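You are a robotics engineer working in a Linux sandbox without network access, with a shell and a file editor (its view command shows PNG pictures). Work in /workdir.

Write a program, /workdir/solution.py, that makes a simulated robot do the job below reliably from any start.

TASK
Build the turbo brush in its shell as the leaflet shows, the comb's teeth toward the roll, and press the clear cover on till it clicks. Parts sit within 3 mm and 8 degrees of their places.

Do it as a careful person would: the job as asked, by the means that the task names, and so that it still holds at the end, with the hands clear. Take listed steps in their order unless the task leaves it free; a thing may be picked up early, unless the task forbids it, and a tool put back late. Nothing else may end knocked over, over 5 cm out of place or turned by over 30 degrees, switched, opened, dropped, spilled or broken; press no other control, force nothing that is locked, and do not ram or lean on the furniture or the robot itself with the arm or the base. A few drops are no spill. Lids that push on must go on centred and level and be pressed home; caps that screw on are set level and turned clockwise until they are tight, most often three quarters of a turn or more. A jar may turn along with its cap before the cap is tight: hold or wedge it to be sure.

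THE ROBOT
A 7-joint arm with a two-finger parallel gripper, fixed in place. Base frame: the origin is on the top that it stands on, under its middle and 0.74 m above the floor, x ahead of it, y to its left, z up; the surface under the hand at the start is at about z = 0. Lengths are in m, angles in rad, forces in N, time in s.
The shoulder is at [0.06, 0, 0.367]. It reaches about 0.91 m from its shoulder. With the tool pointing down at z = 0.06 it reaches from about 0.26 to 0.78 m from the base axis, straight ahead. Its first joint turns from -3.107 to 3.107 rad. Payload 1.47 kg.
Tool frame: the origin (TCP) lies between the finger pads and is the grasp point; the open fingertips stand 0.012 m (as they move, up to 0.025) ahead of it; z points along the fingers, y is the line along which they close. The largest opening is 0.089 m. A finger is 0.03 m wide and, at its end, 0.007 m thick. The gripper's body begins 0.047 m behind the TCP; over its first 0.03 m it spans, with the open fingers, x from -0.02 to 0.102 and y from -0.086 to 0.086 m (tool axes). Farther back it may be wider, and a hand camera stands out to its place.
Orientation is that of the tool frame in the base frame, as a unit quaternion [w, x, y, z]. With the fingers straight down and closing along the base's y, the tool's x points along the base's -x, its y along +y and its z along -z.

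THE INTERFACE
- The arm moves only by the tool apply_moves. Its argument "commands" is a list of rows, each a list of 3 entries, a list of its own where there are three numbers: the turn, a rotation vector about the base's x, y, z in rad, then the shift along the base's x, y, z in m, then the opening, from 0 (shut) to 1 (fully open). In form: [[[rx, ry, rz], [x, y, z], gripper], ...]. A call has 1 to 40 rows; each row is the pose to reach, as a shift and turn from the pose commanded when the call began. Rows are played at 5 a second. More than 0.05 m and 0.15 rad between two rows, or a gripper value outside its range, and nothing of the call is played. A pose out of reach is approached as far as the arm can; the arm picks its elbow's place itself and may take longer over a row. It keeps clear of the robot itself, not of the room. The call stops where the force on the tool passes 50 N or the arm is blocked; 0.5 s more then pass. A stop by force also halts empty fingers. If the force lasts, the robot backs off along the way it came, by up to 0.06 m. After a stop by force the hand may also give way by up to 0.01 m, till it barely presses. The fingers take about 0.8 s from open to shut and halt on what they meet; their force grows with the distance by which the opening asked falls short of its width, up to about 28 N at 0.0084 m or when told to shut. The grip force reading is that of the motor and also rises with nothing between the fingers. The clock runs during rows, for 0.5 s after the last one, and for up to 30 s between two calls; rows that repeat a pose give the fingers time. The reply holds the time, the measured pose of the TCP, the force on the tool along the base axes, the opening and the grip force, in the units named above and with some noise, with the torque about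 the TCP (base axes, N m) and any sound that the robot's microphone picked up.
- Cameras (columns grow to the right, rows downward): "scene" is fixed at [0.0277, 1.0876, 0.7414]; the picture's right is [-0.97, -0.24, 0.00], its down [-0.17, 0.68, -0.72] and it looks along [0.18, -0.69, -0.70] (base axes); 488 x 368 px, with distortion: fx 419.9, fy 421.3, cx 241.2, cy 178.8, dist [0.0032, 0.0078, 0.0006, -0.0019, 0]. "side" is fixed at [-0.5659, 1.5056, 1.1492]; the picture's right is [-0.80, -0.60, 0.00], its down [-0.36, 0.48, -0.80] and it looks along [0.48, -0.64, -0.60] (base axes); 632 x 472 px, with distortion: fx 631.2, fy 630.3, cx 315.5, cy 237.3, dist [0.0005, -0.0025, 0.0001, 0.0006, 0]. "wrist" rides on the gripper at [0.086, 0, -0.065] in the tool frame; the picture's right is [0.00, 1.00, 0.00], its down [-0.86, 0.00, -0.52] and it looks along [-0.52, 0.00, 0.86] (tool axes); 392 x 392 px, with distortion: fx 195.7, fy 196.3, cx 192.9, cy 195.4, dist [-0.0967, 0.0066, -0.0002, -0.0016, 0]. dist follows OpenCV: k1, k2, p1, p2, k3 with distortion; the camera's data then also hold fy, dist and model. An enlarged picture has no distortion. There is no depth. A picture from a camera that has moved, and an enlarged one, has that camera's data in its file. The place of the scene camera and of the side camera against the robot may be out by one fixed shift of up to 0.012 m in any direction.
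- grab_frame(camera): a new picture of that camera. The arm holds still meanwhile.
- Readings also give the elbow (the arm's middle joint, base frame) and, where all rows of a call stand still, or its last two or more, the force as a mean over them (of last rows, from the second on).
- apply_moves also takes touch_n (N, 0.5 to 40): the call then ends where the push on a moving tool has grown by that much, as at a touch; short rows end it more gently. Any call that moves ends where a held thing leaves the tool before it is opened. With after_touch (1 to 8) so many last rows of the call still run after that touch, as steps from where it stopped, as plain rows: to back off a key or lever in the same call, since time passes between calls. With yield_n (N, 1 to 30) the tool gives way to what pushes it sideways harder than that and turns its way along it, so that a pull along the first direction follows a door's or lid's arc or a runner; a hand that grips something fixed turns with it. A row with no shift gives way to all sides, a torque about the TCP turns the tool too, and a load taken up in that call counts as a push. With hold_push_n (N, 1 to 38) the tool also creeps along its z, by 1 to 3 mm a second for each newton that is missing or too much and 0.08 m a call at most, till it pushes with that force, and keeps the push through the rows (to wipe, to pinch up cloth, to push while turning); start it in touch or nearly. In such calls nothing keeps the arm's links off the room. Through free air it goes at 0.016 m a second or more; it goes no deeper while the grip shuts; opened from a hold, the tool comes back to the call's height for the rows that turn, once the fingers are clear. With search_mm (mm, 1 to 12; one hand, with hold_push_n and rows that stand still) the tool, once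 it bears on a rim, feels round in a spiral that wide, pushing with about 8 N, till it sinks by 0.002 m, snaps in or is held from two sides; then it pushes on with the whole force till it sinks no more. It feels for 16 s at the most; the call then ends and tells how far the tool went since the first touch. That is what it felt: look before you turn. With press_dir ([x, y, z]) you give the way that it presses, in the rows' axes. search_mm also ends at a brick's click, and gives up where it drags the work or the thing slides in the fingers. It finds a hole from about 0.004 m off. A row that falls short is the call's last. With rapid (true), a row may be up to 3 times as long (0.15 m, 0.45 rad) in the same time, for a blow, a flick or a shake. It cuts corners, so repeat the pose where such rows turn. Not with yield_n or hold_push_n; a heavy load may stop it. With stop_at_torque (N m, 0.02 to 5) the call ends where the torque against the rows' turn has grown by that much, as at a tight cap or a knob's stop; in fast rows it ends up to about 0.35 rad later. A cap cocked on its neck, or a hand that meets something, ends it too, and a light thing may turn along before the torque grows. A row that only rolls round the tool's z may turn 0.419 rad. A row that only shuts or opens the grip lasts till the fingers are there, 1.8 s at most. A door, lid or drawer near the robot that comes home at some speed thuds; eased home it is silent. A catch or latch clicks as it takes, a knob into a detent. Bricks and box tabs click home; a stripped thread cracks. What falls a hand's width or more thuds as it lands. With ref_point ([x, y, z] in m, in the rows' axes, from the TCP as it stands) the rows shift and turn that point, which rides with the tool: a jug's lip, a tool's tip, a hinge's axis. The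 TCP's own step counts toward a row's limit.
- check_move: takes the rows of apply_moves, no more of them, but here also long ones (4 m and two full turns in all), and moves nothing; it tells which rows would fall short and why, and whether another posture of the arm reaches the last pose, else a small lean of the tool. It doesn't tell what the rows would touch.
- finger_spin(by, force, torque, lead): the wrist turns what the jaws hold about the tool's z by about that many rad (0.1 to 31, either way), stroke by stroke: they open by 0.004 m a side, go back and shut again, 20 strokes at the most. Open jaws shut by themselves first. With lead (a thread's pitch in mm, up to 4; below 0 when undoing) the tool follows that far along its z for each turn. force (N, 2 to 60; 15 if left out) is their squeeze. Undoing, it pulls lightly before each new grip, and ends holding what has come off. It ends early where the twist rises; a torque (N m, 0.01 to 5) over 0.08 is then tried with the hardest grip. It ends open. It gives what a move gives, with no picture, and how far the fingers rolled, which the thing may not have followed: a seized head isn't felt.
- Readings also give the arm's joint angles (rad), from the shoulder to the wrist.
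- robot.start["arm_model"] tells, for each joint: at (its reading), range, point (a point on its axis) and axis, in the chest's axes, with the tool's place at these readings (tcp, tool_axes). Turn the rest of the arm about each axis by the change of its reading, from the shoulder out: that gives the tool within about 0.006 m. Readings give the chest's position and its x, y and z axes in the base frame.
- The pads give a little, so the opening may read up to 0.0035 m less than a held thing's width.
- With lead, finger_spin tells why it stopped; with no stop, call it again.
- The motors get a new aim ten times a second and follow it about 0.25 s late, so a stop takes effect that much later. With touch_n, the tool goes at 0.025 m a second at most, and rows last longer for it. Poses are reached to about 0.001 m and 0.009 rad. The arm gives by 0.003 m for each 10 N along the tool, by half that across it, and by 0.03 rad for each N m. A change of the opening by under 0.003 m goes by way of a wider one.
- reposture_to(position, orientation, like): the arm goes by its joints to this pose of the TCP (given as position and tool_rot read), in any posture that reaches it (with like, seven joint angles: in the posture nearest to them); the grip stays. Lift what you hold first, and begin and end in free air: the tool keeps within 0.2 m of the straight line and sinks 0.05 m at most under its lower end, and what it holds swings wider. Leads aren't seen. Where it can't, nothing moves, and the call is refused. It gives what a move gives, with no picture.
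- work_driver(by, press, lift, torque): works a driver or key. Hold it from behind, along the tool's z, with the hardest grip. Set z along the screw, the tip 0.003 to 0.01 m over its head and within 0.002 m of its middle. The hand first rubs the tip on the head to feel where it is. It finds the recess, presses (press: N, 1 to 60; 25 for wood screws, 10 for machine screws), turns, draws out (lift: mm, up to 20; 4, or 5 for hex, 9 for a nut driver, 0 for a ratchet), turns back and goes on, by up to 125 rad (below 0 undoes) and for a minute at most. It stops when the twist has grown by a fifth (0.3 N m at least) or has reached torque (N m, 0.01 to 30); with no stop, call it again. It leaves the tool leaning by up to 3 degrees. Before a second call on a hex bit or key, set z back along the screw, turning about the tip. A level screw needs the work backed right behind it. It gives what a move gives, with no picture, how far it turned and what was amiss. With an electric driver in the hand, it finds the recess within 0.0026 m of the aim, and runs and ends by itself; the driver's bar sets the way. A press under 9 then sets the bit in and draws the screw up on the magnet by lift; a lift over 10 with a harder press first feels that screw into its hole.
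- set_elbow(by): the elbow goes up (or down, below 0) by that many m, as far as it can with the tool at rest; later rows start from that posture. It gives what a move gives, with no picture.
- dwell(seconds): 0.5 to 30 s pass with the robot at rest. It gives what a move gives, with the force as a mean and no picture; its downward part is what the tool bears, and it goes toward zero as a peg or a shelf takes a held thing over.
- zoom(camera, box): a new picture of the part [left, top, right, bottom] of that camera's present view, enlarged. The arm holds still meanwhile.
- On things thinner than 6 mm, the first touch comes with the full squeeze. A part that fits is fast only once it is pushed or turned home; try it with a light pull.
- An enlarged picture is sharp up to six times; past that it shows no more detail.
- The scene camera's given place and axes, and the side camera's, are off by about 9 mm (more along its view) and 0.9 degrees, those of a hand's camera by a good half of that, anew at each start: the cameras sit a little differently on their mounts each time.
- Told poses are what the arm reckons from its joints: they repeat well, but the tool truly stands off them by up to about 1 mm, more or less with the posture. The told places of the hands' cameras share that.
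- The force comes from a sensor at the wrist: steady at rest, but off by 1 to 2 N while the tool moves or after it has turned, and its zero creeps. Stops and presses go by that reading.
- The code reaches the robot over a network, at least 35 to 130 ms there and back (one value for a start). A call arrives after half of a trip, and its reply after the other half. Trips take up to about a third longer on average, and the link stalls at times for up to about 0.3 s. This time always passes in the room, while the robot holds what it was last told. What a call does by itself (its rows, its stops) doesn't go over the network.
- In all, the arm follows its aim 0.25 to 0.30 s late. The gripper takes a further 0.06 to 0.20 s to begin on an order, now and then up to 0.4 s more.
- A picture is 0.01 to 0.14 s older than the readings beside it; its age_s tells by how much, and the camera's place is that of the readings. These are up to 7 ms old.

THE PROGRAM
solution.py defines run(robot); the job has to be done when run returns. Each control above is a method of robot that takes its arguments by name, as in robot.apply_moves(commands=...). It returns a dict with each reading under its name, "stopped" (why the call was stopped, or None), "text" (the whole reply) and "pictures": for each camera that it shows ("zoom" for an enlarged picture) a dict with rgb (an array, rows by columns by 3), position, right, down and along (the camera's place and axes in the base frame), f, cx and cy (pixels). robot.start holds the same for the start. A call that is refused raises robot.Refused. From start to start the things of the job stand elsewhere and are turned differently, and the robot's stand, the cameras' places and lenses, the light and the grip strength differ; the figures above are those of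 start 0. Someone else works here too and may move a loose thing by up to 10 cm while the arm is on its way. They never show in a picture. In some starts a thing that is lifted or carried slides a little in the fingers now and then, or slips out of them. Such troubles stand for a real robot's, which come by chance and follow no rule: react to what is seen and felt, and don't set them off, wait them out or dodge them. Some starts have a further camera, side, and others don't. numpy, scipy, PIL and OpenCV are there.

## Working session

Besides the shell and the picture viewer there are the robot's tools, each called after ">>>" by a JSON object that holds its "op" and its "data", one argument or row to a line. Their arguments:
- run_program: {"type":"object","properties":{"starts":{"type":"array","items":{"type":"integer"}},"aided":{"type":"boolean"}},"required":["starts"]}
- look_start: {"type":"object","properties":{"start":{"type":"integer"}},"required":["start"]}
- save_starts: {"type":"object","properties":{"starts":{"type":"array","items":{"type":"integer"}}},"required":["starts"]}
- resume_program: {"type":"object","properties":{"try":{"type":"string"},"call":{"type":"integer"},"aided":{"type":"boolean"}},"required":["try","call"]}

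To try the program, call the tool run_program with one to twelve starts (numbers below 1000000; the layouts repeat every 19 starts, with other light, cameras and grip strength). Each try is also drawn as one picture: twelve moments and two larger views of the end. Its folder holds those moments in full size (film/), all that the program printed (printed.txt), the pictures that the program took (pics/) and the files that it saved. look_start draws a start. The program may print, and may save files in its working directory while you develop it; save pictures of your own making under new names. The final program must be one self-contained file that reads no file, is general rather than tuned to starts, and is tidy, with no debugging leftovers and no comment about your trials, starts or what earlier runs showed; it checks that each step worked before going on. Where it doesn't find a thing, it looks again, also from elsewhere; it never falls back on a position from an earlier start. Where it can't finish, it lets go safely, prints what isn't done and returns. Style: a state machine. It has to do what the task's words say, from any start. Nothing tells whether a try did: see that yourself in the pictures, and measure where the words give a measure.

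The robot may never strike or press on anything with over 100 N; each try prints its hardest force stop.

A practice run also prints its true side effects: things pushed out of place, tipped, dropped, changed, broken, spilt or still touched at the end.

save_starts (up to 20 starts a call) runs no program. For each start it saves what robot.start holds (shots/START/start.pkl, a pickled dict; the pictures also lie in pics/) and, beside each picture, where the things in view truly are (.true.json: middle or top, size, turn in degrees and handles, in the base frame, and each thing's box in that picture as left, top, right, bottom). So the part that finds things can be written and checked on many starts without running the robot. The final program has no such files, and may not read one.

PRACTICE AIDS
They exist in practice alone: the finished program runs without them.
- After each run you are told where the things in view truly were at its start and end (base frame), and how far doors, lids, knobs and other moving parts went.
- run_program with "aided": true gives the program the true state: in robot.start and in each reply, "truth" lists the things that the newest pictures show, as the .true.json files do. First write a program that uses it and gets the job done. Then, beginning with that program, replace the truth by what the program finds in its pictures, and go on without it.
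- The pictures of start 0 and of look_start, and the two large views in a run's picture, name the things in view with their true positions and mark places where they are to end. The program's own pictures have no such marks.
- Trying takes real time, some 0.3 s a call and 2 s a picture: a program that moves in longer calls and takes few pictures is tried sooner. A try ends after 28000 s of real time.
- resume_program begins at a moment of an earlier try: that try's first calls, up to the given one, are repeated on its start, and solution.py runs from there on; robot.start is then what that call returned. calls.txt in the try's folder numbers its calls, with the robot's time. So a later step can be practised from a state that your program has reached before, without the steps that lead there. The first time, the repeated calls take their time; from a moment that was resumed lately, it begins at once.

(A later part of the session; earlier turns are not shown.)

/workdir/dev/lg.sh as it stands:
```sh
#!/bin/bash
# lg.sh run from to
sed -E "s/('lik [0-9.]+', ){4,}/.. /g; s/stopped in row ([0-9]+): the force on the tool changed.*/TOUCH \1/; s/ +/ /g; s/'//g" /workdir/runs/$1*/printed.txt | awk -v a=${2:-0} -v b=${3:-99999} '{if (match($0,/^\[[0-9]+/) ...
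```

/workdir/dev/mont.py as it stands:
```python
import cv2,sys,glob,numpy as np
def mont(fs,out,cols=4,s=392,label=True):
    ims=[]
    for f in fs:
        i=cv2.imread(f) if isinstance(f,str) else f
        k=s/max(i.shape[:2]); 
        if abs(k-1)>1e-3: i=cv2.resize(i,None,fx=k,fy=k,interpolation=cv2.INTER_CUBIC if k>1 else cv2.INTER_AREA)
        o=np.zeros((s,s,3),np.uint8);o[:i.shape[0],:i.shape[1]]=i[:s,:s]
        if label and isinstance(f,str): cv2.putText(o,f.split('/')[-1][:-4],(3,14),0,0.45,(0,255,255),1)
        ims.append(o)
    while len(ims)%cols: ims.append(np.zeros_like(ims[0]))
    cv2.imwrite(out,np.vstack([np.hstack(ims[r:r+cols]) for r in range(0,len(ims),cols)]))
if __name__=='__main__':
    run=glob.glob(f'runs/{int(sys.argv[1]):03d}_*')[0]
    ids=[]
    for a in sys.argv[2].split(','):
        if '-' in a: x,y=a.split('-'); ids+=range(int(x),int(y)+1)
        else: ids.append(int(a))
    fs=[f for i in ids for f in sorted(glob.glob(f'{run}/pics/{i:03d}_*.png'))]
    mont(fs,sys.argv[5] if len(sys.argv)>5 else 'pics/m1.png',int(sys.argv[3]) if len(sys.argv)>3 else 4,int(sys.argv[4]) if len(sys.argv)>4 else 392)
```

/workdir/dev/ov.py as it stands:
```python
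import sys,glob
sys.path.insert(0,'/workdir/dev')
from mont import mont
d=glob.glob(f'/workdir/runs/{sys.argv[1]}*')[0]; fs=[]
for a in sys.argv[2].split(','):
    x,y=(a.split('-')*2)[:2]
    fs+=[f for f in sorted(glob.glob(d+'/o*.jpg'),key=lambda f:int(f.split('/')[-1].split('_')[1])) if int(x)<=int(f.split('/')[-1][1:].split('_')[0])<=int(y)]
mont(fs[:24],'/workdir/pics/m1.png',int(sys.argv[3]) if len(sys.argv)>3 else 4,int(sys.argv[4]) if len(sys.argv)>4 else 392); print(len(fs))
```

>>> {"op": "run_program", "data": {
  "starts": [10,3,7,14],
  "aided": true
}}

```text
start 10: the program ran to its end; ended at 696 s after 482 calls; force stops 0; side effects: none; picture: runs/023_start10/film.png
truly, at the start (base frame, m): red comb middle [0.306, -0.026, 0.024], turned -114.0 degrees; bearing block middle [0.308, 0.201, 0.013], turned -43.0 degrees; bearing block middle [0.307, 0.048, 0.022], turned -48.0 degrees; small brush roll middle [0.538, 0.328, 0.034], turned -129.0 degrees; green turbine middle [0.601, 0.279, 0.034], turned -129.0 degrees; orange gear middle [0.698, 0.256, 0.034], turned -129.0 degrees; hose neck middle [0.615, 0.106, 0.019], turned -165.0 degrees; clear turbo brush cover middle [0.37, -0.162, 0.029], turned -140.0 degrees; turbo brush shell middle [0.462, 0.097, 0.026], turned -135.0 degrees; turbo brush leaflet middle [0.662, -0.149, 0.133], turned -134.0 degrees; comb board middle [0.278, -0.014, 0.011], turned -114.0 degrees; axle board middle [0.611, 0.269, 0.019], turned -129.0 degrees
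truly, at the end (base frame, m): red comb middle [0.415, 0.145, 0.028], turned -135.0 degrees; bearing block middle [0.477, 0.178, 0.026], turned -135.0 degrees; bearing block middle [0.38, 0.082, 0.026], turned 45.0 degrees; small brush roll middle [0.428, 0.13, 0.028], turned -135.0 degrees; green turbine middle [0.482, 0.101, 0.036], turned -135.0 degrees; orange gear middle [0.49, 0.148, 0.036], turned -135.0 degrees; hose neck middle [0.513, 0.046, 0.035], turned 45.0 degrees; clear turbo brush cover middle [0.452, 0.107, 0.05], turned -135.0 degrees; turbo brush shell middle [0.462, 0.097, 0.026], turned -135.0 degrees; comb board middle [0.278, -0.014, 0.011], turned -114.0 degrees; axle board middle [0.612, 0.269, 0.019], turned -129.0 degrees; turbo brush leaflet middle [0.662, -0.149, 0.133], turned -134.0 degrees
] PLAN cover cost 0.0 w 13.6 seat True grip [-0.   -4.   72.06] lean 1 0  -> PICK
[448 t644 r665] PICK cover  ['edge 0.52'] -> CARRY
[452 t652 r675] CARRY cover  ['hand 0.45 [-0.7  0.  -0.8 -0.4  0.2  0. ]'] -> SET_DOWN
[455 t653 r678]     apply {'touch_n': 5.0} [ -0.78 -17.42 112.05] F [ 0.28  0.43 -0.7 ] T [-0.07  0.04  0.  ] 13.9  
[456 t654 r681]     apply {'touch_n': 3} [ -0.57 -17.2   98.85] F [ 0.21  0.35 -0.2 ] T [ 0.07 -0.03 -0.  ] 13.9 stopped in row 9: the force on the tool changed by as much as was aske 
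[457 t657 r684]     apply {} [ -0.5  -17.7  115.15] F [-0.07 -0.07 -1.1 ] T [ 0.   -0.01 -0.  ] 13.9  
[457 t658 r684] SET_DOWN cover  ['hand 0.52 [ 0.  -0.1  0.3  0.4  0.2  0. ]'] -> SET_DOWN
[460 t660 r688]     apply {'touch_n': 5.0} [  0.35 -18.4  111.85] F [-0.07 -0.07 -1.  ] T [ 0.01 -0.01  0.01] 13.9  
[461 t661 r691]     apply {'touch_n': 3} [  0.35 -18.26  99.75] F [ 0.07  0.07 -0.9 ] T [-0.01  0.01  0.  ] 13.9 stopped in row 9: the force on the tool changed by as much as was aske 
[462 t663 r693]     apply {} [  0.21 -18.26 114.35] F [ 0.21 -0.07 -0.9 ] T [ 0.01  0.03 -0.01] 13.9  
[462 t665 r693] SET_DOWN cover  ['hand 0.51 [ 0.2 -0.1 -0.  -0.1 -0.1  0. ]'] -> SET_DOWN
[465 t666 r696]     apply {'touch_n': 5.0} [ -0.28 -17.77 111.65] F [ 0.   -0.14 -0.7 ] T [ 0.01 -0.01 -0.  ] 13.9  
[466 t667 r699]     apply {'touch_n': 3} [ -0.43 -17.2   98.85] F [0.21 0.21 0.1 ] T [ 0.1  -0.01 -0.  ] 13.9 stopped in row 9: the force on the tool changed by as much as was aske 
[467 t670 r701]     apply {} [ -0.28 -17.63 114.45] F [-0.    0.14 -0.8 ] T [-0.02 -0.01  0.  ] 13.9  
[467 t671 r701] SET_DOWN cover  ['hand 0.52 [ 0.  -0.1  0.1 -0.1 -0.1 -0.1]'] -> SET_DOWN
[470 t672 r705]     apply {'touch_n': 5.0} [  0.14 -18.33 111.45] F [-0.21 -0.07 -1.  ] T [ 0.01 -0.03 -0.  ] 13.9  
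[471 t674 r708]     apply {'touch_n': 3} [  0.2  -18.4   92.55] F [-0.28  0.42 -0.6 ] T [-0.18 -0.04  0.01] 13.9 stopped in row 12: the force on the tool changed by as much as was ask ['heard: snap']
[471 t677 r708] SET_DOWN cover  ['hand 0.52 [-0.2 -0.  -0.1  0.   0.3  0. ]'] -> PRESS
[472 t677 r713]     apply {'hold_push_n': 25} [ -0.22 -17.41  91.95] F [ 8.36 -3.09 24.3 ] T [-0.35 -0.24  0.08] 13.9  
[472 t680 r713] PRESS cover   -> LET_GO
[475 t685 r717] LET_GO cover   -> LOOK
[481 t691 r724] LOOK cover [  0.62 -14.46  19.96  -0.29  -0.67   0.1 ] off seat [1.1 0.7] ['set 0.49', 'sea 0.00'] -> PARK
[482 t696 r726] PARK    -> DONE
The brush is built and its cover is on.

start 3: the program ran to its end; ended at 592 s after 450 calls; force stops 0; side effects: none; picture: runs/023_start3/film.png
truly, at the start (base frame, m): red comb middle [0.737, 0.133, 0.024], turned 9.0 degrees; bearing block middle [0.742, 0.197, 0.013], turned -153.0 degrees; bearing block middle [0.541, 0.331, 0.013], turned -119.0 degrees; small brush roll middle [0.294, 0.195, 0.034], turned -2.0 degrees; green turbine middle [0.296, 0.275, 0.034], turned -2.0 degrees; orange gear middle [0.255, 0.366, 0.034], turned -2.0 degrees; hose neck middle [0.379, 0.312, 0.028], turned -179.0 degrees; clear turbo brush cover middle [0.819, 0.329, 0.029], turned -2.0 degrees; turbo brush shell middle [0.555, 0.208, 0.026], turned 0.0 degrees; axle board middle [0.298, 0.289, 0.019], turned -2.0 degrees; comb board middle [0.741, 0.104, 0.011], turned 9.0 degrees; turbo brush leaflet middle [0.555, 0.536, 0.133], turned 0.0 degrees
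truly, at the end (base frame, m): red comb middle [0.538, 0.152, 0.026], turned -84.0 degrees; bearing block middle [0.487, 0.162, 0.026], turned 0.0 degrees; bearing block middle [0.623, 0.162, 0.026], turned 0.0 degrees; small brush roll middle [0.294, 0.195, 0.034], turned -2.0 degrees; green turbine middle [0.296, 0.275, 0.034], turned -2.0 degrees; orange gear middle [0.255, 0.366, 0.034], turned -2.0 degrees; hose neck middle [0.379, 0.312, 0.028], turned -179.0 degrees; clear turbo brush cover middle [0.819, 0.329, 0.029], turned -2.0 degrees; turbo brush shell middle [0.555, 0.208, 0.026], turned 0.0 degrees; comb board middle [0.741, 0.104, 0.011], turned 9.0 degrees; axle board middle [0.298, 0.289, 0.019], turned -2.0 degrees; turbo brush leaflet middle [0.555, 0.536, 0.133], turned 0.0 degrees
, 'sea 0.82', 'sea 0.64', 'sea 0.51', 'sea 0.73', 'sea 0.74', 'sea 0.55'] -> LOOK
[297 t390 r450] LOOK comb [-31.36 -57.97  25.05 -81.45  60.04 -72.12] off seat [ 20.2 124.2] ['set 0.79', 'sea 0.78'] -> PLAN
PLAN: there is no way to grip the comb
[297 t390 r450] RECOVER comb   -> SURVEY
[329 t411 r492] SURVEY comb comb [-32. -58.  24.]  roll [-261.  -13.   34.] gear [-300.  158.   35.] rbine [-260.   67.   33.]  neck [-176.  104.   28.] cover [265. 123.  -2.] boards [array([182., -76.]), array([-258.,   81.])] ['sea 0.63', 'sea 0.65', 'sea 0.80', 'sea 0.68', 'sea 0.55', 'sea 0.73', 'sea 0.65', 'sea 0.57'] -> LOOK
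[335 t440 r511] LOOK comb [ -2.3  -55.6   20.7  -72.27 -62.55  86.49] off seat [ 21.2 128.9] ['set 0.71', 'sea 0.72'] -> PLAN
PLAN: there is no way to grip the comb
[335 t440 r511] RECOVER comb   -> SURVEY
[367 t458 r560] SURVEY comb comb [-32. -58.  26.]  roll [-261.  -13.   35.] gear [-299.  157.   37.] rbine [-259.   67.   34.]  neck [-176.  104.   29.] cover [264. 121.  -1.] boards [array([182., -77.]), array([-258.,   81.])] ['sea 0.66', 'sea 0.67', 'sea 0.85', 'sea 0.68', 'sea 0.53', 'sea 0.74', 'sea 0.69', 'sea 0.54'] -> LOOK
[373 t490 r579] LOOK comb [-31.29 -57.99  25.35 -81.46  60.09 -72.09] off seat [ 20.  124.3] ['set 0.77', 'sea 0.74'] -> PLAN
PLAN: there is no way to grip the comb
[373 t490 r579] RECOVER comb   -> SURVEY
[405 t512 r623] SURVEY comb comb [-32. -58.  24.]  roll [-261.  -13.   34.] gear [-300.  159.   35.] rbine [-260.   67.   34.]  neck [-177.  104.   29.] cover [265. 122.  -2.] boards [array([182., -76.]), array([-258.,   81.])] ['sea 0.60', 'sea 0.60', 'sea 0.81', 'sea 0.65', 'sea 0.52', 'sea 0.77', 'sea 0.63', 'sea 0.55'] -> LOOK
[411 t537 r639] LOOK comb [-31.69 -58.15  25.02 -80.27  59.03 -72.73] off seat [ 20.2 123.4] ['set 0.83', 'sea 0.78'] -> PLAN
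PLAN: there is no way to grip the comb
[411 t537 r639] RECOVER comb   -> SURVEY
[443 t556 r683] SURVEY comb comb [ -2. -55.  24.]  roll [-261.  -13.   35.] gear [-300.  158.   35.] rbine [-260.   67.   34.]  neck [-176.  104.   28.] cover [264. 122.  -2.] boards [array([182., -76.]), array([-258.,   81.])] ['sea 0.65', 'sea 0.62', 'sea 0.85', 'sea 0.67', 'sea 0.55', 'sea 0.76', 'sea 0.68', 'sea 0.55'] -> LOOK
[449 t585 r702] LOOK comb [-31.5  -58.01  25.43  58.74  79.74  64.49] off seat [ 19.9 118.2] ['set 0.80', 'sea 0.80'] -> PLAN
[449 t585 r702] PLAN comb   -> PARK
[450 t592 r705] PARK comb   -> DONE
Not in place: comb, brush roll, gear, turbine, hose neck, cover

start 7: the program ran to its end; ended at 513 s after 349 calls; force stops 0; side effects: none; picture: runs/023_start7/film.png
truly, at the start (base frame, m): red comb middle [0.232, -0.255, 0.024], turned -179.0 degrees; bearing block middle [0.493, -0.126, 0.013], turned -37.0 degrees; bearing block middle [0.369, -0.166, 0.013], turned 67.0 degrees; small brush roll middle [0.693, -0.19, 0.034], turned -179.0 degrees; green turbine middle [0.696, -0.27, 0.034], turned -179.0 degrees; orange gear middle [0.74, -0.36, 0.034], turned -179.0 degrees; hose neck middle [0.489, -0.395, 0.019], turned -35.0 degrees; clear turbo brush cover middle [0.258, -0.367, 0.029], turned 178.0 degrees; turbo brush shell middle [0.495, -0.258, 0.026], turned 180.0 degrees; axle board middle [0.694, -0.285, 0.019], turned -179.0 degrees; comb board middle [0.231, -0.225, 0.011], turned -179.0 degrees; turbo brush leaflet middle [0.544, -0.567, 0.133], turned 178.0 degrees
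truly, at the end (base frame, m): red comb middle [0.495, -0.191, 0.028], turned -179.0 degrees; bearing block middle [0.427, -0.212, 0.026], turned 0.0 degrees; bearing block middle [0.563, -0.212, 0.026], turned -180.0 degrees; small brush roll middle [0.495, -0.212, 0.028], turned -180.0 degrees; green turbine middle [0.512, -0.27, 0.036], turned -180.0 degrees; orange gear middle [0.552, -0.242, 0.036], turned -179.0 degrees; hose neck middle [0.496, -0.33, 0.035], turned -180.0 degrees; clear turbo brush cover middle [0.495, -0.244, 0.05], turned -180.0 degrees; turbo brush shell middle [0.495, -0.258, 0.026], turned -180.0 degrees; axle board middle [0.694, -0.285, 0.019], turned -179.0 degrees; turbo brush leaflet middle [0.544, -0.567, 0.133], turned 178.0 degrees; comb board middle [0.231, -0.225, 0.011], turned -179.0 degrees
2 t394 r378] LOOK turbine [-16.01  11.3   36.66  10.     0.02   0.19] off seat [1.1 0.2] ['set 0.79'] -> LOOK
[278 t401 r383] LOOK hose neck [   5.92  137.41   19.58    2.94    1.41 -125.28] off seat [ 67.  144.6] ['set 0.80'] -> PLAN
[278 t401 r384] PLAN hose neck cost 0.8 w 35 seat True grip [-0.    0.   20.44] lean 3 0  -> PICK
[287 t418 r395] PICK hose neck  ['edge 0.74'] -> CARRY
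[291 t426 r404] CARRY hose neck  ['hand 0.73 [ 0.2 -0.2  0.1 -0.   0.   0.1]'] -> SET_DOWN
[294 t427 r407]     apply {'touch_n': 5.0} [ 0.75 71.05 75.85] F [0.  0.3 0. ] T [-0.04  0.   -0.  ] 34.3  
[295 t428 r410]     apply {'touch_n': 3} [ 0.05 71.26 56.35] F [-0.3  0.2  0.3] T [0.01 0.03 0.01] 34.3 stopped in row 12: the force on the tool changed by as much as was ask 
[297 t433 r412] SET_DOWN hose neck  ['hand 0.69 [-0.  -0.1 -0.   0.   0.1 -0. ]', 'hand 0.72 [ 0.1 -0.  -0.1  0.   0.   0.1]'] -> LET_GO
[300 t437 r415] LET_GO hose neck   -> LOOK
[306 t444 r421] LOOK hose neck [-0.08 72.02 35.32  0.21 -0.21 90.01] off seat [0.6 0.3] ['set 0.74'] -> LOOK
[306 t444 r421] LOOK cover [236.89 108.74  -0.7   -0.29  -0.66  -1.75] off seat [267.5   1.9]  -> REVIEW
[315 t454 r430] REVIEW cover [1. 1.] [0.7 1. ] [0.8 0.5] [0.7 0.3] [0.3 1. ] [0.7 0.4] [0.8 0.5] ['lik 0.82', 'lik 0.78', 'lik 0.71', 'lik 0.71', 'lik 0.72', 'lik 0.76', 'lik 0.78'] -> LOOK
[321 t462 r439] LOOK cover [237.01 108.57  -0.56   0.31   0.06  -1.53] off seat [267.6   1.6] ['set 0.50', 'sea 0.50'] -> PLAN
[321 t462 r439] PLAN cover cost 0.0 w 13.6 seat True grip [-0.   -4.   72.06] lean 0 0  -> PICK
[330 t479 r449] PICK cover  ['edge 0.46'] -> CARRY
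[334 t486 r455] CARRY cover  ['hand 0.44 [ 0.1 -0.4 -0.4 -0.4  0.  -0.3]'] -> SET_DOWN
[337 t488 r458]     apply {'touch_n': 5.0} [  0.66 -18.77 112.61] F [-0.4 -0.1 -0.6] T [ 0.01 -0.05 -0.  ] 13.9  
[338 t489 r461]     apply {'touch_n': 3} [  0.46 -18.86  92.91] F [ 0.4 -0.1 -0.8] T [-0.15  0.02 -0.  ] 13.9 stopped in row 12: the force on the tool changed by as much as was ask ['heard: snap']
[338 t492 r461] SET_DOWN cover  ['hand 0.51 [ 0.  -0.   0.3  0.3 -0.2  0.2]'] -> PRESS
[339 t492 r464]     apply {'hold_push_n': 25} [ -0.14 -18.06  92.91] F [11.39 -5.92 24.4 ] T [-0.3  -0.23 -0.03] 13.9  
[339 t495 r464] PRESS cover   -> LET_GO
[342 t500 r468] LET_GO cover   -> LOOK
[348 t506 r476] LOOK cover [  0.21 -13.29  20.86   0.28  -0.16   0.43] off seat [0.6 0.5] ['set 0.54', 'sea 0.53'] -> PARK
[349 t513 r479] PARK    -> DONE
The brush is built and its cover is on.

start 14: the program ran to its end; ended at 539 s after 349 calls; force stops 0; side effects: none; picture: runs/023_start14/film.png
truly, at the start (base frame, m): red comb middle [0.257, -0.092, 0.024], turned -147.0 degrees; bearing block middle [0.229, 0.158, 0.013], turned -25.0 degrees; bearing block middle [0.314, 0.123, 0.013], turned -83.0 degrees; small brush roll middle [0.521, 0.364, 0.034], turned -146.0 degrees; green turbine middle [0.566, 0.299, 0.034], turned -146.0 degrees; orange gear middle [0.652, 0.248, 0.034], turned -146.0 degrees; hose neck middle [0.818, 0.143, 0.019], turned -143.0 degrees; clear turbo brush cover middle [0.364, -0.156, 0.029], turned -136.0 degrees; turbo brush shell middle [0.462, 0.097, 0.026], turned -135.0 degrees; axle board middle [0.573, 0.286, 0.019], turned -146.0 degrees; turbo brush leaflet middle [0.651, -0.162, 0.133], turned -137.0 degrees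; comb board middle [0.241, -0.067, 0.011], turned -147.0 degrees
truly, at the end (base frame, m): red comb middle [0.414, 0.145, 0.028], turned -135.0 degrees; bearing block middle [0.477, 0.178, 0.026], turned 45.0 degrees; bearing block middle [0.381, 0.082, 0.026], turned -135.0 degrees; small brush roll middle [0.429, 0.13, 0.028], turned -135.0 degrees; green turbine middle [0.482, 0.101, 0.036], turned -135.0 degrees; orange gear middle [0.49, 0.148, 0.036], turned -134.0 degrees; hose neck middle [0.513, 0.046, 0.035], turned -135.0 degrees; clear turbo brush cover middle [0.452, 0.107, 0.05], turned -135.0 degrees; turbo brush shell middle [0.462, 0.097, 0.026], turned -135.0 degrees; axle board middle [0.573, 0.285, 0.019], turned -146.0 degrees; comb board middle [0.241, -0.067, 0.011], turned -147.0 degrees; turbo brush leaflet middle [0.651, -0.162, 0.133], turned -137.0 degrees
y {'touch_n': 5.0} [-0.11 73.29 75.72] F [-0.14  0.   -0.3 ] T [ 0.01 -0.02  0.01] 34.7  
[290 t438 r416]     apply {'touch_n': 3} [-0.23 73.02 55.92] F [-0.07 -0.07  0.7 ] T [-0.05 -0.05  0.03] 34.7 stopped in row 12: the force on the tool changed by as much as was ask 
[292 t443 r420] SET_DOWN hose neck  ['hand 0.70 [ 0.2  0.1 -0.5  0.  -0.5 -0. ]', 'hand 0.71 [ 0.1 -0.  -0.1  0.  -0.1 -0.1]'] -> LET_GO
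[295 t448 r422] LET_GO hose neck   -> LOOK
[301 t454 r429] LOOK hose neck [-0.12 72.47 35.53  0.07 -0.07 90.  ] off seat [0.2 0.1] ['set 0.84'] -> LOOK
[301 t454 r429] LOOK cover [246.71 109.69  -1.11  -0.08   0.27  -1.14] off seat [277.    1.2]  -> REVIEW
[310 t469 r439] REVIEW cover [0.5 0.9] [0.5 0.3] [0.5 0.5] [0.3 0.1] [0.7 0.3] [0.9 0.4] [0.4 0.9] ['lik 0.74', 'lik 0.74', 'lik 0.69', 'lik 0.70', 'lik 0.68', 'lik 0.71', 'lik 0.70'] -> LOOK
[316 t478 r448] LOOK cover [247.18 109.58  -1.13   0.32   0.72  -0.97] off seat [277.5   1.3] ['set 0.47', 'sea 0.47'] -> PLAN
[316 t478 r448] PLAN cover cost 0.0 w 13.6 seat True grip [-0.   -4.   72.06] lean 1 0  -> PICK
[325 t495 r457] PICK cover  ['edge 0.49'] -> CARRY
[329 t503 r463] CARRY cover  ['hand 0.43 [-0.7  0.4 -0.2  0.4  0.2  0.1]'] -> SET_DOWN
[332 t504 r467]     apply {'touch_n': 5.0} [ -0.61 -17.1  111.47] F [-0.14  0.   -0.9 ] T [-0.   -0.01 -0.  ] 14.1  
[333 t506 r469]     apply {'touch_n': 3} [ -1.3  -16.8   98.17] F [0. 0. 0.] T [ 0.1  -0.    0.01] 14.1 stopped in row 9: the force on the tool changed by as much as was aske 
[334 t508 r471]     apply {} [ -1.1  -17.03 114.57] F [ 0.    0.14 -0.8 ] T [-0.02  0.01 -0.  ] 14.1  
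[334 t510 r471] SET_DOWN cover  ['hand 0.47 [ 0.4 -0.  -0.  -0.3 -0.3  0. ]'] -> SET_DOWN
[337 t511 r475]     apply {'touch_n': 5.0} [  0.03 -17.45 111.67] F [ 0.14  0.   -0.8 ] T [0.01 0.02 0.  ] 14.1  
[338 t513 r478]     apply {'touch_n': 3} [ -0.51 -17.3   92.17] F [ 0.14 -0.28 -2.1 ] T [-0.06  0.08  0.02] 14.1 stopped in row 12: the force on the tool changed by as much as was ask ['heard: snap']
[338 t516 r478] SET_DOWN cover  ['hand 0.47 [-0.1 -0.1 -0.2 -0.1  0.2 -0.1]'] -> PRESS
[339 t516 r485]     apply {'hold_push_n': 25} [ -0.87 -16.66  91.87] F [ 9.93 -5.19 25.21] T [-0.3  -0.22  0.06] 14.1  
[339 t519 r485] PRESS cover   -> LET_GO
[342 t525 r492] LET_GO cover   -> LOOK
[348 t532 r502] LOOK cover [ -1.11 -13.25  19.79   1.27   1.24   0.33] off seat [1.3 1.8] ['set 0.49', 'sea 0.49'] -> PARK
[349 t539 r506] PARK    -> DONE
The brush is built and its cover is on.
```

```bash
cd /workdir; W=210 dev/lg.sh 023_start3 100 190; for s in 10 7 14; do echo == $s; grep -v "^\[" runs/023_start$s/printed.txt; W=170 dev/lg.sh 023_start$s | grep -B7 -A3 "SET_DOWN comb" | head -14; done
```

```text
[107 t151 r172] PICK earing block [edge 0.85] -> CARRY
[111 t158 r181] CARRY earing block [hand 0.63 [-0.1 0.3 0.1 -0.2 0. 0.2]] -> SET_DOWN
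[114 t159 r183] apply {touch_n: 5.0} [ 68.03 -46.25 73.55] F [-0. -0.3 -0.2] T [ 0.04 0.01 -0. ] 8.0 
[115 t161 r185] apply {touch_n: 3} [ 68.51 -46.55 54.65] F [ 0.3 -0.1 0.4] T [ 0.02 0.02 -0. ] 8.0 TOUCH 12
[117 t165 r187] SET_DOWN earing block [hand 0.67 [-0. 0.1 -0. -0. 0.1 0.1], hand 0.63 [ 0. 0. -0. -0.1 -0.1 0. ]] -> LET_GO
[120 t170 r190] LET_GO earing block -> LOOK
[126 t177 r195] LOOK earing block [ 67.73 -45.9 13.62 0.39 0.95 179.94] off seat [0.8 0.7] [set 0.82] -> LOOK
[132 t184 r202] LOOK comb [182.8 -76.49 10.67 0.47 -0.62 8.83] off seat [182.5 8.9] [set 0.79, sea 0.78] -> PLAN
[132 t184 r202] PLAN comb cost 0.0 w 3 seat True grip [-0. 0. 47.29] lean 1 0 -> PICK
[141 t200 r215] PICK comb [edge 0.72] -> CARRY
CARRY: the comb has slipped out
[144 t203 r219] RECOVER comb [hand 0.63 [-0.2 0.5 0.8 0.9 -0.1 0.5]] -> SURVEY
[145 t203 r219] repos {} [ 0.08 -68.55 134.01] F [ 0.1 -0.1 -0.2] T [ 0.02 0.03 -0.01] 0.0 the held thing left the tool; the commanded pose is now the measured o 
[177 t222 r271] SURVEY comb comb [ -2. -54. 24.] roll [-261. -13. 34.] gear [-299. 159. 35.] rbine [-259. 67. 33.] neck [-176. 104. 28.] cover [264. 122. -1.] boards [array([182., -76.]), array([-257., 82.])] [
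[183 t250 r285] LOOK comb [ -1.79 -55.19 24.58 -74. -68.02 82.08] off seat [ 20.1 129.8] [set 0.70, sea 0.67] -> PLAN
PLAN: there is no way to grip the comb
[183 t250 r285] RECOVER comb -> SURVEY
== 10
SET_DOWN: the comb has slipped out
CARRY: the arm was stopped on its way
The brush is built and its cover is on.
[141 t194 r217] PICK comb [edge 0.74] -> CARRY
[145 t200 r224] CARRY comb [hand 0.65 [-0.3 -0.1 0.3 -0.4 -0.1 0.3]] -> SET_DOWN
[148 t201 r227] apply {touch_n: 5.0} [ 2.7 -69.37 84.94] F [-0.07 -0.07 -0.2 ] T [ 0.01 0.01 -0.01] 2.7 
[149 t203 r229] apply {touch_n: 3} [ 2.34 -69.02 72.54] F [ 0. -0.28 -0. ] T [ 0.05 -0.01 -0. ] 2.7 
[150 t205 r230] apply {touch_n: 2} [ 7.92 -68.79 72.73] F [ 0.14 0. -0.3 ] T [0.01 0.02 0. ] 2.7 
[151 t207 r232] apply {touch_n: 3} [ 6.08 -69.22 69.73] F [-0.21 0.21 0.5 ] T [-0.03 0.07 -0.01] 2.7 TOUCH 5
[152 t209 r233] apply {} [ 6.02 -69.15 82.33] F [ 0.07 -0.07 -0. ] T [ 0.01 0.01 -0.01] 0.0 
[152 t211 r233] SET_DOWN comb [hand 0.68 [ 0. -0. -0.1 -0.1 0.4 0.1]] -> SET_DOWN
SET_DOWN: the comb has slipped out
[155 t212 r235] apply {touch_n: 15} [ 6.09 -69.08 82.13] F [-0.07 0.21 0.3 ] T [-0.03 -0. 0. ] 0.0 stopped in row 1: the held thing left the tool; the commanded pose is 
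[156 t214 r237] RECOVER comb [hand 0.49 [-0. -0. -0. 0. 0. 0.]] -> SURVEY
--
[203 t283 r311] PICK comb [edge 0.84] -> CARRY
[207 t288 r316] CARRY comb [hand 0.79 [ 0.4 -0.2 -0. -0.5 0.2 0.4]] -> SET_DOWN
== 7
The brush is built and its cover is on.
[141 t198 r212] PICK comb [edge 0.85] -> CARRY
[145 t205 r220] CARRY comb [hand 0.73 [ 0. -0.1 0.3 -0.7 0.1 0.1]] -> SET_DOWN
[148 t206 r223] apply {touch_n: 5.0} [ 2.22 -69.76 85.68] F [-0. -0.5 0.4] T [ 0.06 -0. 0. ] 2.6 
[149 t208 r225] apply {touch_n: 3} [ 1.83 -69.35 73.18] F [ 0.2 -0.3 -0. ] T [ 0.05 0.04 -0.01] 2.6 
[150 t210 r228] apply {touch_n: 2} [ 5.73 -69.96 73.58] F [-1.4 0.2 0.1] T [-0.05 0. -0. ] 2.6 TOUCH 10
[151 t213 r230] apply {touch_n: 3} [ 0.73 -69.35 66.88] F [-0.2 0.3 -0.1] T [-0.04 -0.03 -0. ] 2.6 
[152 t215 r231] apply {touch_n: 3} [ 1.03 -69.65 61.68] F [-0.2 -0. 0.4] T [-0. -0.05 -0. ] 2.6 TOUCH 5
[154 t218 r233] SET_DOWN comb [hand 0.76 [ 0.1 -0.2 0.1 -0.2 -0.1 -0. ], hand 0.72 [-0. 0.1 -0. 0.2 0.2 -0.1]] -> LET_GO
[157 t222 r236] LET_GO comb -> LOOK
[163 t229 r243] LOOK comb [ 0.97 -68.48 13.71 0.09 -0.08 0.22] off seat [1.3 0.3] [set 0.85, sea 0.57] -> LOOK
[169 t239 r249] LOOK brush roll [-198.21 -67.61 33.97 0.03 -0.13 0.55] off seat [199.5 0.6] [set 0.73] -> PLAN
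== 14
The brush is built and its cover is on.
[141 t199 r217] PICK comb [edge 0.82] -> CARRY
[145 t207 r225] CARRY comb [hand 0.79 [ 0.1 0.2 0.4 -0.1 0. -0.1]] -> SET_DOWN
[148 t208 r229] apply {touch_n: 5.0} [ -7.18 -68.97 84.54] F [-0.14 0.28 -0.2 ] T [-0.04 -0.03 -0.01] 2.9 
[149 t210 r230] apply {touch_n: 3} [ -7.17 -68.68 72.54] F [ 0.14 0.14 -0.2 ] T [-0.01 0.02 0. ] 2.9 
[150 t212 r232] apply {touch_n: 2} [ -9.5 -68.75 71.73] F [ 0.71 0.14 -0.2 ] T [-0.01 -0.03 -0.01] 2.9 TOUCH 8
[151 t214 r234] apply {touch_n: 3} [ -4.9 -68.54 67.94] F [-0.07 -0.35 -0.1 ] T [ 0.04 -0.01 0.01] 2.9 
[152 t216 r236] apply {touch_n: 3} [ -4.05 -68.68 61.14] F [0.35 0.07 0.3 ] T [-0.01 0.04 -0.01] 2.9 TOUCH 5
[154 t219 r238] SET_DOWN comb [hand 0.78 [ 0.1 -0. -0.1 0.1 0.1 0. ], hand 0.77 [ 0.2 0. -0. -0.1 0.1 0.1]] -> LET_GO
[157 t224 r240] LET_GO comb -> LOOK
[163 t231 r246] LOOK comb [ -0.28 -69.14 14.12 -0.28 0.17 -0.29] off seat [1.1 0.4] [set 0.76, sea 0.00] -> LOOK
[169 t240 r252] LOOK brush roll [-230.98 -147.16 34.25 0.11 0.18 -11.33] off seat [252.2 11.3] [set 0.75] -> PLAN
```

View /workdir/runs/023_start7/film.png

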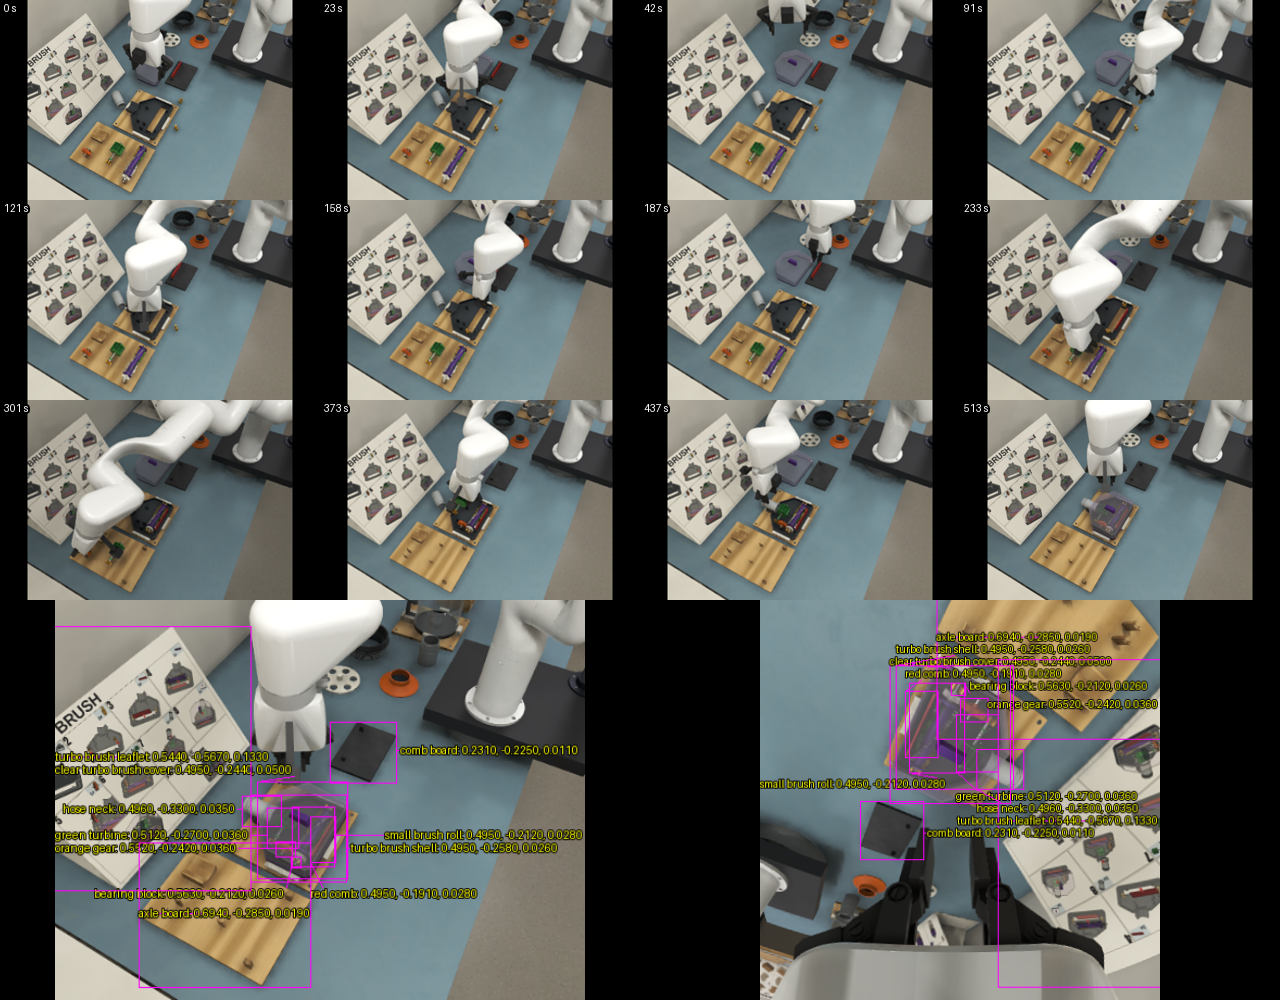

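```bash
cd /workdir; W=200 dev/lg.sh 023_start10 156 440 | grep -v "apply {touch_n: 5.0}\|LET_GO.*LOOK"; sed -n 140,156p runs/023_start10/calls.txt | cut -c1-200; python dev/ov.py 023_start10 137-156,190-196 4 450
```

```text
[156 t214 r237] RECOVER comb [hand 0.49 [-0. -0. -0. 0. 0. 0.]] -> SURVEY
[188 t236 r286] SURVEY comb comb [ -6. -61. 12.] roll [-218. -111. 34.] gear [-280. 55. 33.] rbine [-228. -31. 32.] neck [-115. 102. 19.] cover [248. 119. -1.] boards [array([198., -25.]), array([-228
[194 t264 r302] LOOK comb [ -2.12 -68.94 20.43 -0.02 7.62 0.15] off seat [7.3 7.6] [set 0.54, sea 0.80] -> PLAN
[194 t264 r302] PLAN comb cost 0.0 w 3 seat True grip [-0. 0. 47.29] lean 8 0 -> PICK
[203 t283 r311] PICK comb [edge 0.84] -> CARRY
[207 t288 r316] CARRY comb [hand 0.79 [ 0.4 -0.2 -0. -0.5 0.2 0.4]] -> SET_DOWN
[211 t290 r320] apply {touch_n: 3} [ -1.98 -68.11 72.34] F [-0.07 0.07 0.1 ] T [-0.01 -0.01 0. ] 2.7 
[212 t292 r321] apply {touch_n: 2} [ -4.67 -68.26 72.04] F [ 1.06 0.07 -0.3 ] T [-0.01 -0.04 -0. ] 2.7 TOUCH 7
[213 t294 r323] apply {touch_n: 3} [ 0.64 -68.74 67.14] F [ 0.07 -0.21 -0. ] T [ 0.06 0.02 -0.01] 2.7 
[214 t297 r325] apply {touch_n: 3} [ -0.07 -68.32 61.24] F [ 0.07 -0.07 0.5 ] T [-0.01 0.03 0. ] 2.7 TOUCH 5
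[216 t299 r327] SET_DOWN comb [hand 0.82 [ 0.2 -0. -0.1 -0.2 0.1 -0. ], hand 0.79 [-0. -0. -0. 0.1 -0.1 -0. ]] -> LET_GO
[225 t310 r334] LOOK comb [ -0.47 -69.16 14.34 -0.53 -0.25 0.19] off seat [1.4 0.6] [set 0.74, sea 0.00] -> LOOK
[231 t318 r340] LOOK brush roll [-217.51 -110.35 34.66 0.01 0.05 5.72] off seat [226.9 5.7] [set 0.73] -> PLAN
[231 t318 r350] PLAN brush roll cost 2.4 w 32 seat True grip [-0. 0. 19.65] lean 0 40 -> PICK
[240 t342 r362] PICK brush roll [edge 0.71] -> CARRY
[243 t343 r366] repos {} [-217.61 -105.87 214.52] F [ 0.14 -0.42 0.3 ] T [ 0.06 0.01 -0.01] 0.0 the held thing left the tool; the commanded pose is now the measured o [heard: thud]
CARRY: the arm was stopped on its way
[243 t346 r366] RECOVER brush roll [hand 0.73 [-0. -0.1 0.2 0. -0. 0.1]] -> SURVEY
[244 t346 r366] repos {} [-217.61 -105.87 214.52] F [ 0.42 -0.14 0.4 ] T [0.01 0.06 0. ] 0.0 the held thing left the tool; the commanded pose is now the measured o 
[276 t367 r404] SURVEY brush roll roll [-216. -76. 26.] gear [-280. 55. 32.] rbine [-227. -30. 34.] neck [-114. 102. 19.] cover [248. 118. 1.] boards [array([199., -25.]), array([-227., -16.])] [sea 0
[282 t390 r417] LOOK brush roll [-216.07 -76.08 25.81 0.01 -0.07 3.72] off seat [218.2 3.7] [set 0.77] -> PLAN
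[282 t390 r432] PLAN brush roll cost 3.8 w 32 seat True grip [-25. 0. 19.65] lean 0 40 -> PICK
[291 t418 r446] PICK brush roll [edge 0.72] -> CARRY
[297 t426 r452] CARRY brush roll [hand 0.70 [ 0.3 -0.1 0.2 -0. 0.5 -0.1]] -> SET_DOWN
[301 t429 r458] apply {touch_n: 3} [-24.44 -32.97 54.95] F [ 0.35 -0.07 0.4 ] T [ 0.05 0.01 -0.02] 32.0 TOUCH 10
[302 t431 r459] apply {} [-24.22 -33.18 72.35] F [-0.07 -0.21 -0.9 ] T [0.01 0.01 0.01] 32.0 
[302 t433 r459] SET_DOWN brush roll [hand 0.67 [-0.1 0. 0. 0. 0.1 0. ]] -> SET_DOWN
[306 t436 r463] apply {touch_n: 3} [-24.23 -33.32 54.65] F [-0.07 0.07 1.1 ] T [-0.01 -0.15 0.02] 32.0 TOUCH 10
[307 t438 r465] apply {} [-23.37 -34.17 72.25] F [ 0.14 -0.14 -0.7 ] T [ 0.01 0.02 -0.01] 32.0 
[307 t440 r465] SET_DOWN brush roll [hand 0.69 [ 0. 0. -0. 0. -0.1 0.1]] -> SET_DOWN
[311 t443 r469] apply {touch_n: 3} [-24.51 -34.03 50.75] F [ 0.07 0.35 -0.3 ] T [ 0.03 0.03 -0.01] 32.0 
[313 t447 r471] SET_DOWN brush roll [hand 0.68 [-0. -0. 0. 0. 0. 0.], hand 0.65 [ 0.1 -0. -0.2 0. 0. 0. ]] -> LET_GO
[322 t459 r482] LOOK brush roll [ 1.06 -46.93 28.53 -40. -0.04 0.01] off seat [1.5 0. ] [set 0.74] -> LOOK
[328 t467 r490] LOOK gear [-279.69 54.28 34.9 0.03 -0.27 5.84] off seat [234.2 5.8] [set 0.70] -> PLAN
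[328 t467 r490] PLAN gear cost 0.3 w 8 seat True grip [-0. -0. 33.87] lean 0 0 -> PICK
[337 t483 r505] PICK gear [edge 0.83] -> CARRY
[341 t489 r513] CARRY gear [hand 0.69 [-0.1 0.2 -0.3 0. 0. 0.1]] -> SET_DOWN
[345 t492 r519] apply {touch_n: 3} [-56.1 -16.03 70.17] F [-0.07 0.21 0.5 ] T [-0.04 -0.03 0. ] 8.2 TOUCH 12
[347 t496 r521] SET_DOWN gear [hand 0.72 [-0. 0.1 0.1 0. 0. -0.1], hand 0.66 [-0.1 0. 0. 0.1 0. -0.1]] -> LET_GO
[356 t507 r531] LOOK gear [-56.49 -16.16 36.68 0. 0.27 -0.09] off seat [1. 0.3] [set 0.70] -> LOOK
[362 t515 r537] LOOK turbine [-227.14 -30.57 34.69 0. 0.23 5.69] off seat [214.8 5.7] [set 0.77] -> PLAN
[362 t515 r538] PLAN turbine cost 0.1 w 42.9 seat True grip [16.3 0. 16.67] lean 0 10 -> PICK
[371 t532 r550] PICK turbine [edge 0.73] -> CARRY
[375 t537 r558] CARRY turbine [hand 0.74 [-0. -0. -0.6 0. -0.2 0.2]] -> SET_DOWN
[379 t540 r565] apply {touch_n: 3} [-0.53 7.7 52.25] F [-0.14 -0.42 0.5 ] T [ 0.04 -0.04 0.01] 42.8 TOUCH 12
[381 t544 r567] SET_DOWN turbine [hand 0.72 [-0.1 -0.1 0.4 -0. 0.3 0.3], hand 0.73 [ 0. 0. -0.2 0. -0.2 0. ]] -> LET_GO
[390 t555 r578] LOOK turbine [-17.41 11.03 36.41 10. -0.06 0.01] off seat [1.3 0.1] [set 0.75] -> LOOK
[396 t562 r586] LOOK hose neck [-114.81 101.97 20.04 3.65 1.86 -118.02] off seat [119.5 151.8] [set 0.79] -> PLAN
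[396 t562 r587] PLAN hose neck cost 0.9 w 35 seat True grip [-0. 0. 20.44] lean 3 0 -> PICK
[405 t580 r601] PICK hose neck [edge 0.75] -> CARRY
[409 t587 r610] CARRY hose neck [hand 0.72 [-0.1 -0. 0.3 0. 0.7 0.2]] -> SET_DOWN
[413 t590 r615] apply {touch_n: 3} [-0.31 72.61 57.36] F [-0.14 -0.14 0.4 ] T [-0.01 -0. 0. ] 34.3 TOUCH 12
[415 t594 r619] SET_DOWN hose neck [hand 0.70 [ 0.2 -0.1 0.8 0. -0.5 -0.1], hand 0.71 [ 0. -0. -0.1 -0. 0. -0. ]] -> LET_GO
[424 t605 r630] LOOK hose neck [-0.6 72.8 35.3 0.06 -0.06 90.09] off seat [0.7 0.1] [set 0.84] -> LOOK
[424 t605 r630] LOOK cover [248.36 117.56 0.53 0.28 -0.08 -4.94] off seat [281.7 4.9] -> REVIEW
[433 t619 r640] REVIEW cover [1. 1.] [1.2 0.8] [1. 0.7] [1.4 0.1] [0.4 0.3] [1.2 0.1] [0.3 0.2] [.. lik 0.75] -> LOOK
[439 t627 r651] LOOK cover [247.21 118.89 -1.17 0.09 0.89 -5.07] off seat [281.9 5.2] [set 0.46, sea 0.46] -> PLAN
[439 t627 r651] PLAN cover cost 0.0 w 13.6 seat True grip [-0. -4. 72.06] lean 1 0 -> PICK
140 191.4 s apply_moves
141 194.2 s apply_moves
142 195.3 s dwell
143 195.3 s zoom
144 197.2 s reposture_to
145 200.0 s apply_moves
146 201.1 s dwell
147 201.1 s zoom
148 202.6 s apply_moves
149 204.8 s apply_moves
150 207.4 s apply_moves
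151 209.0 s apply_moves
152 210.6 s apply_moves
153 211.6 s dwell
154 211.7 s zoom
155 212.5 s apply_moves
156 214.5 s apply_moves
8
```

View /workdir/pics/m1.png

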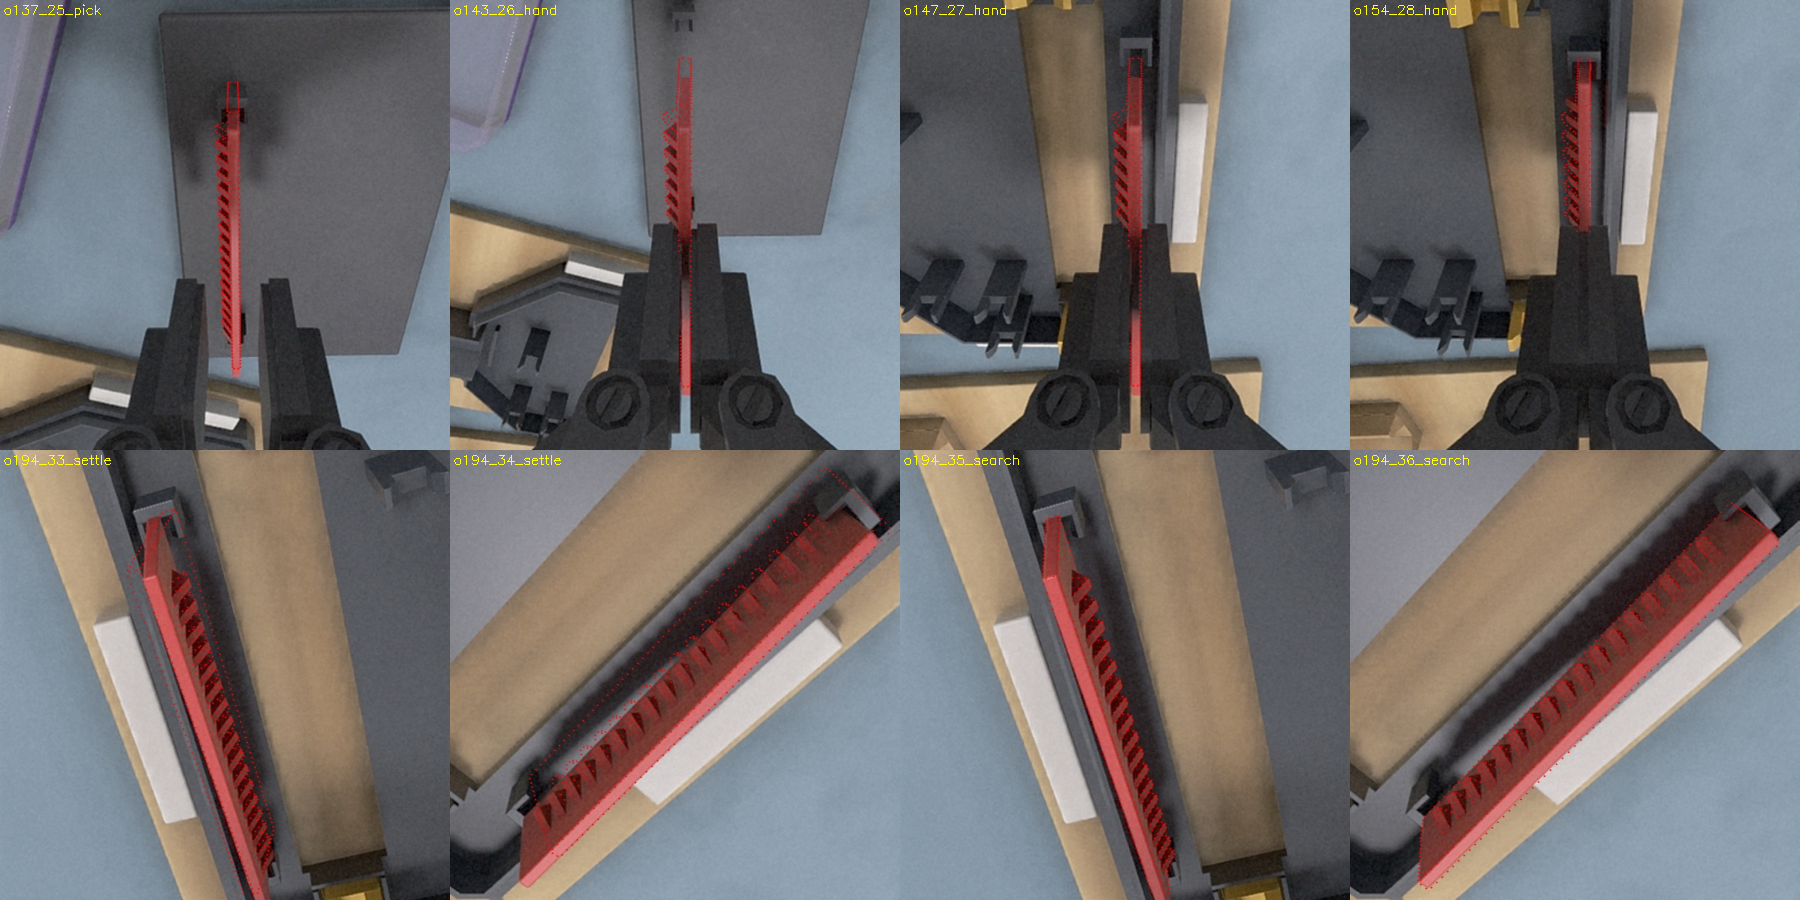

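```bash
cd /workdir; W=200 dev/lg.sh 023_start10 126 133; python dev/ov.py 023_start10 127-133 4 480; ls runs/023_start10/job*; for s in 10 3 7 14; do W=250 dev/lg.sh 023_start$s | grep CALIB; done
```

```text
[126 t172 r197] LOOK earing block [ 67.44 -45.47 13.31 0.37 0.18 179.54] off seat [0.7 0.5] [set 0.86] -> LOOK
[132 t177 r204] LOOK comb [202.68 -22.36 9.67 -0.52 -0.2 21.23] off seat [207.3 21.2] [set 0.75, sea 0.77] -> PLAN
[132 t177 r205] PLAN comb cost 0.5 w 3 seat True grip [-0. 0. 47.29] lean 1 0 -> PICK
4
runs/023_start10/job120.pkl
runs/023_start10/job126.pkl
runs/023_start10/job156.pkl
runs/023_start10/job188.pkl
runs/023_start10/job219.pkl
runs/023_start10/job225.pkl
runs/023_start10/job243.pkl
runs/023_start10/job26.pkl
runs/023_start10/job276.pkl
runs/023_start10/job316.pkl
runs/023_start10/job322.pkl
runs/023_start10/job350.pkl
runs/023_start10/job356.pkl
runs/023_start10/job384.pkl
runs/023_start10/job390.pkl
runs/023_start10/job418.pkl
runs/023_start10/job424.pkl
runs/023_start10/job433.pkl
runs/023_start10/job475.pkl
runs/023_start10/job58.pkl
runs/023_start10/job86.pkl
runs/023_start10/job92.pkl
[11 t7 r11] FIND_SHELL earing block [sea 0.67, set 0.70] -> CALIBRATE
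[26 t27 r24] CALIBRATE earing block shell [ 461.78 96.98 0.05 -0.03 0. -135.19] err [ 0.97 -1.16 3.34 -7.64 -4.97 7.28] -> SURVEY
[11 t6 r11] FIND_SHELL earing block [sea 0.45, set 0.68] -> CALIBRATE
[26 t29 r25] CALIBRATE earing block shell [555.34 208.69 0.01 0.02 -0.04 -0.02] err [ 5.97 -2.68 21.15 -8.98 -2.83 0.95] -> SURVEY
[11 t6 r9] FIND_SHELL earing block [sea 0.50, set 0.67] -> CALIBRATE
[26 t28 r24] CALIBRATE earing block shell [ 495.41 -258.21 -0.02 0.03 0.05 -179.96] err [ 3.73 -2.67 -13.42 -3.35 -1.82 0.35] -> SURVEY
[11 t7 r11] FIND_SHELL earing block [sea 0.49, set 0.67] -> CALIBRATE
[26 t28 r25] CALIBRATE earing block shell [ 461.22 97.13 0.02 0.06 0.07 -134.9 ] err [ 1.16 0.82 7.72 1.1 -2.76 -1.71] -> SURVEY
```

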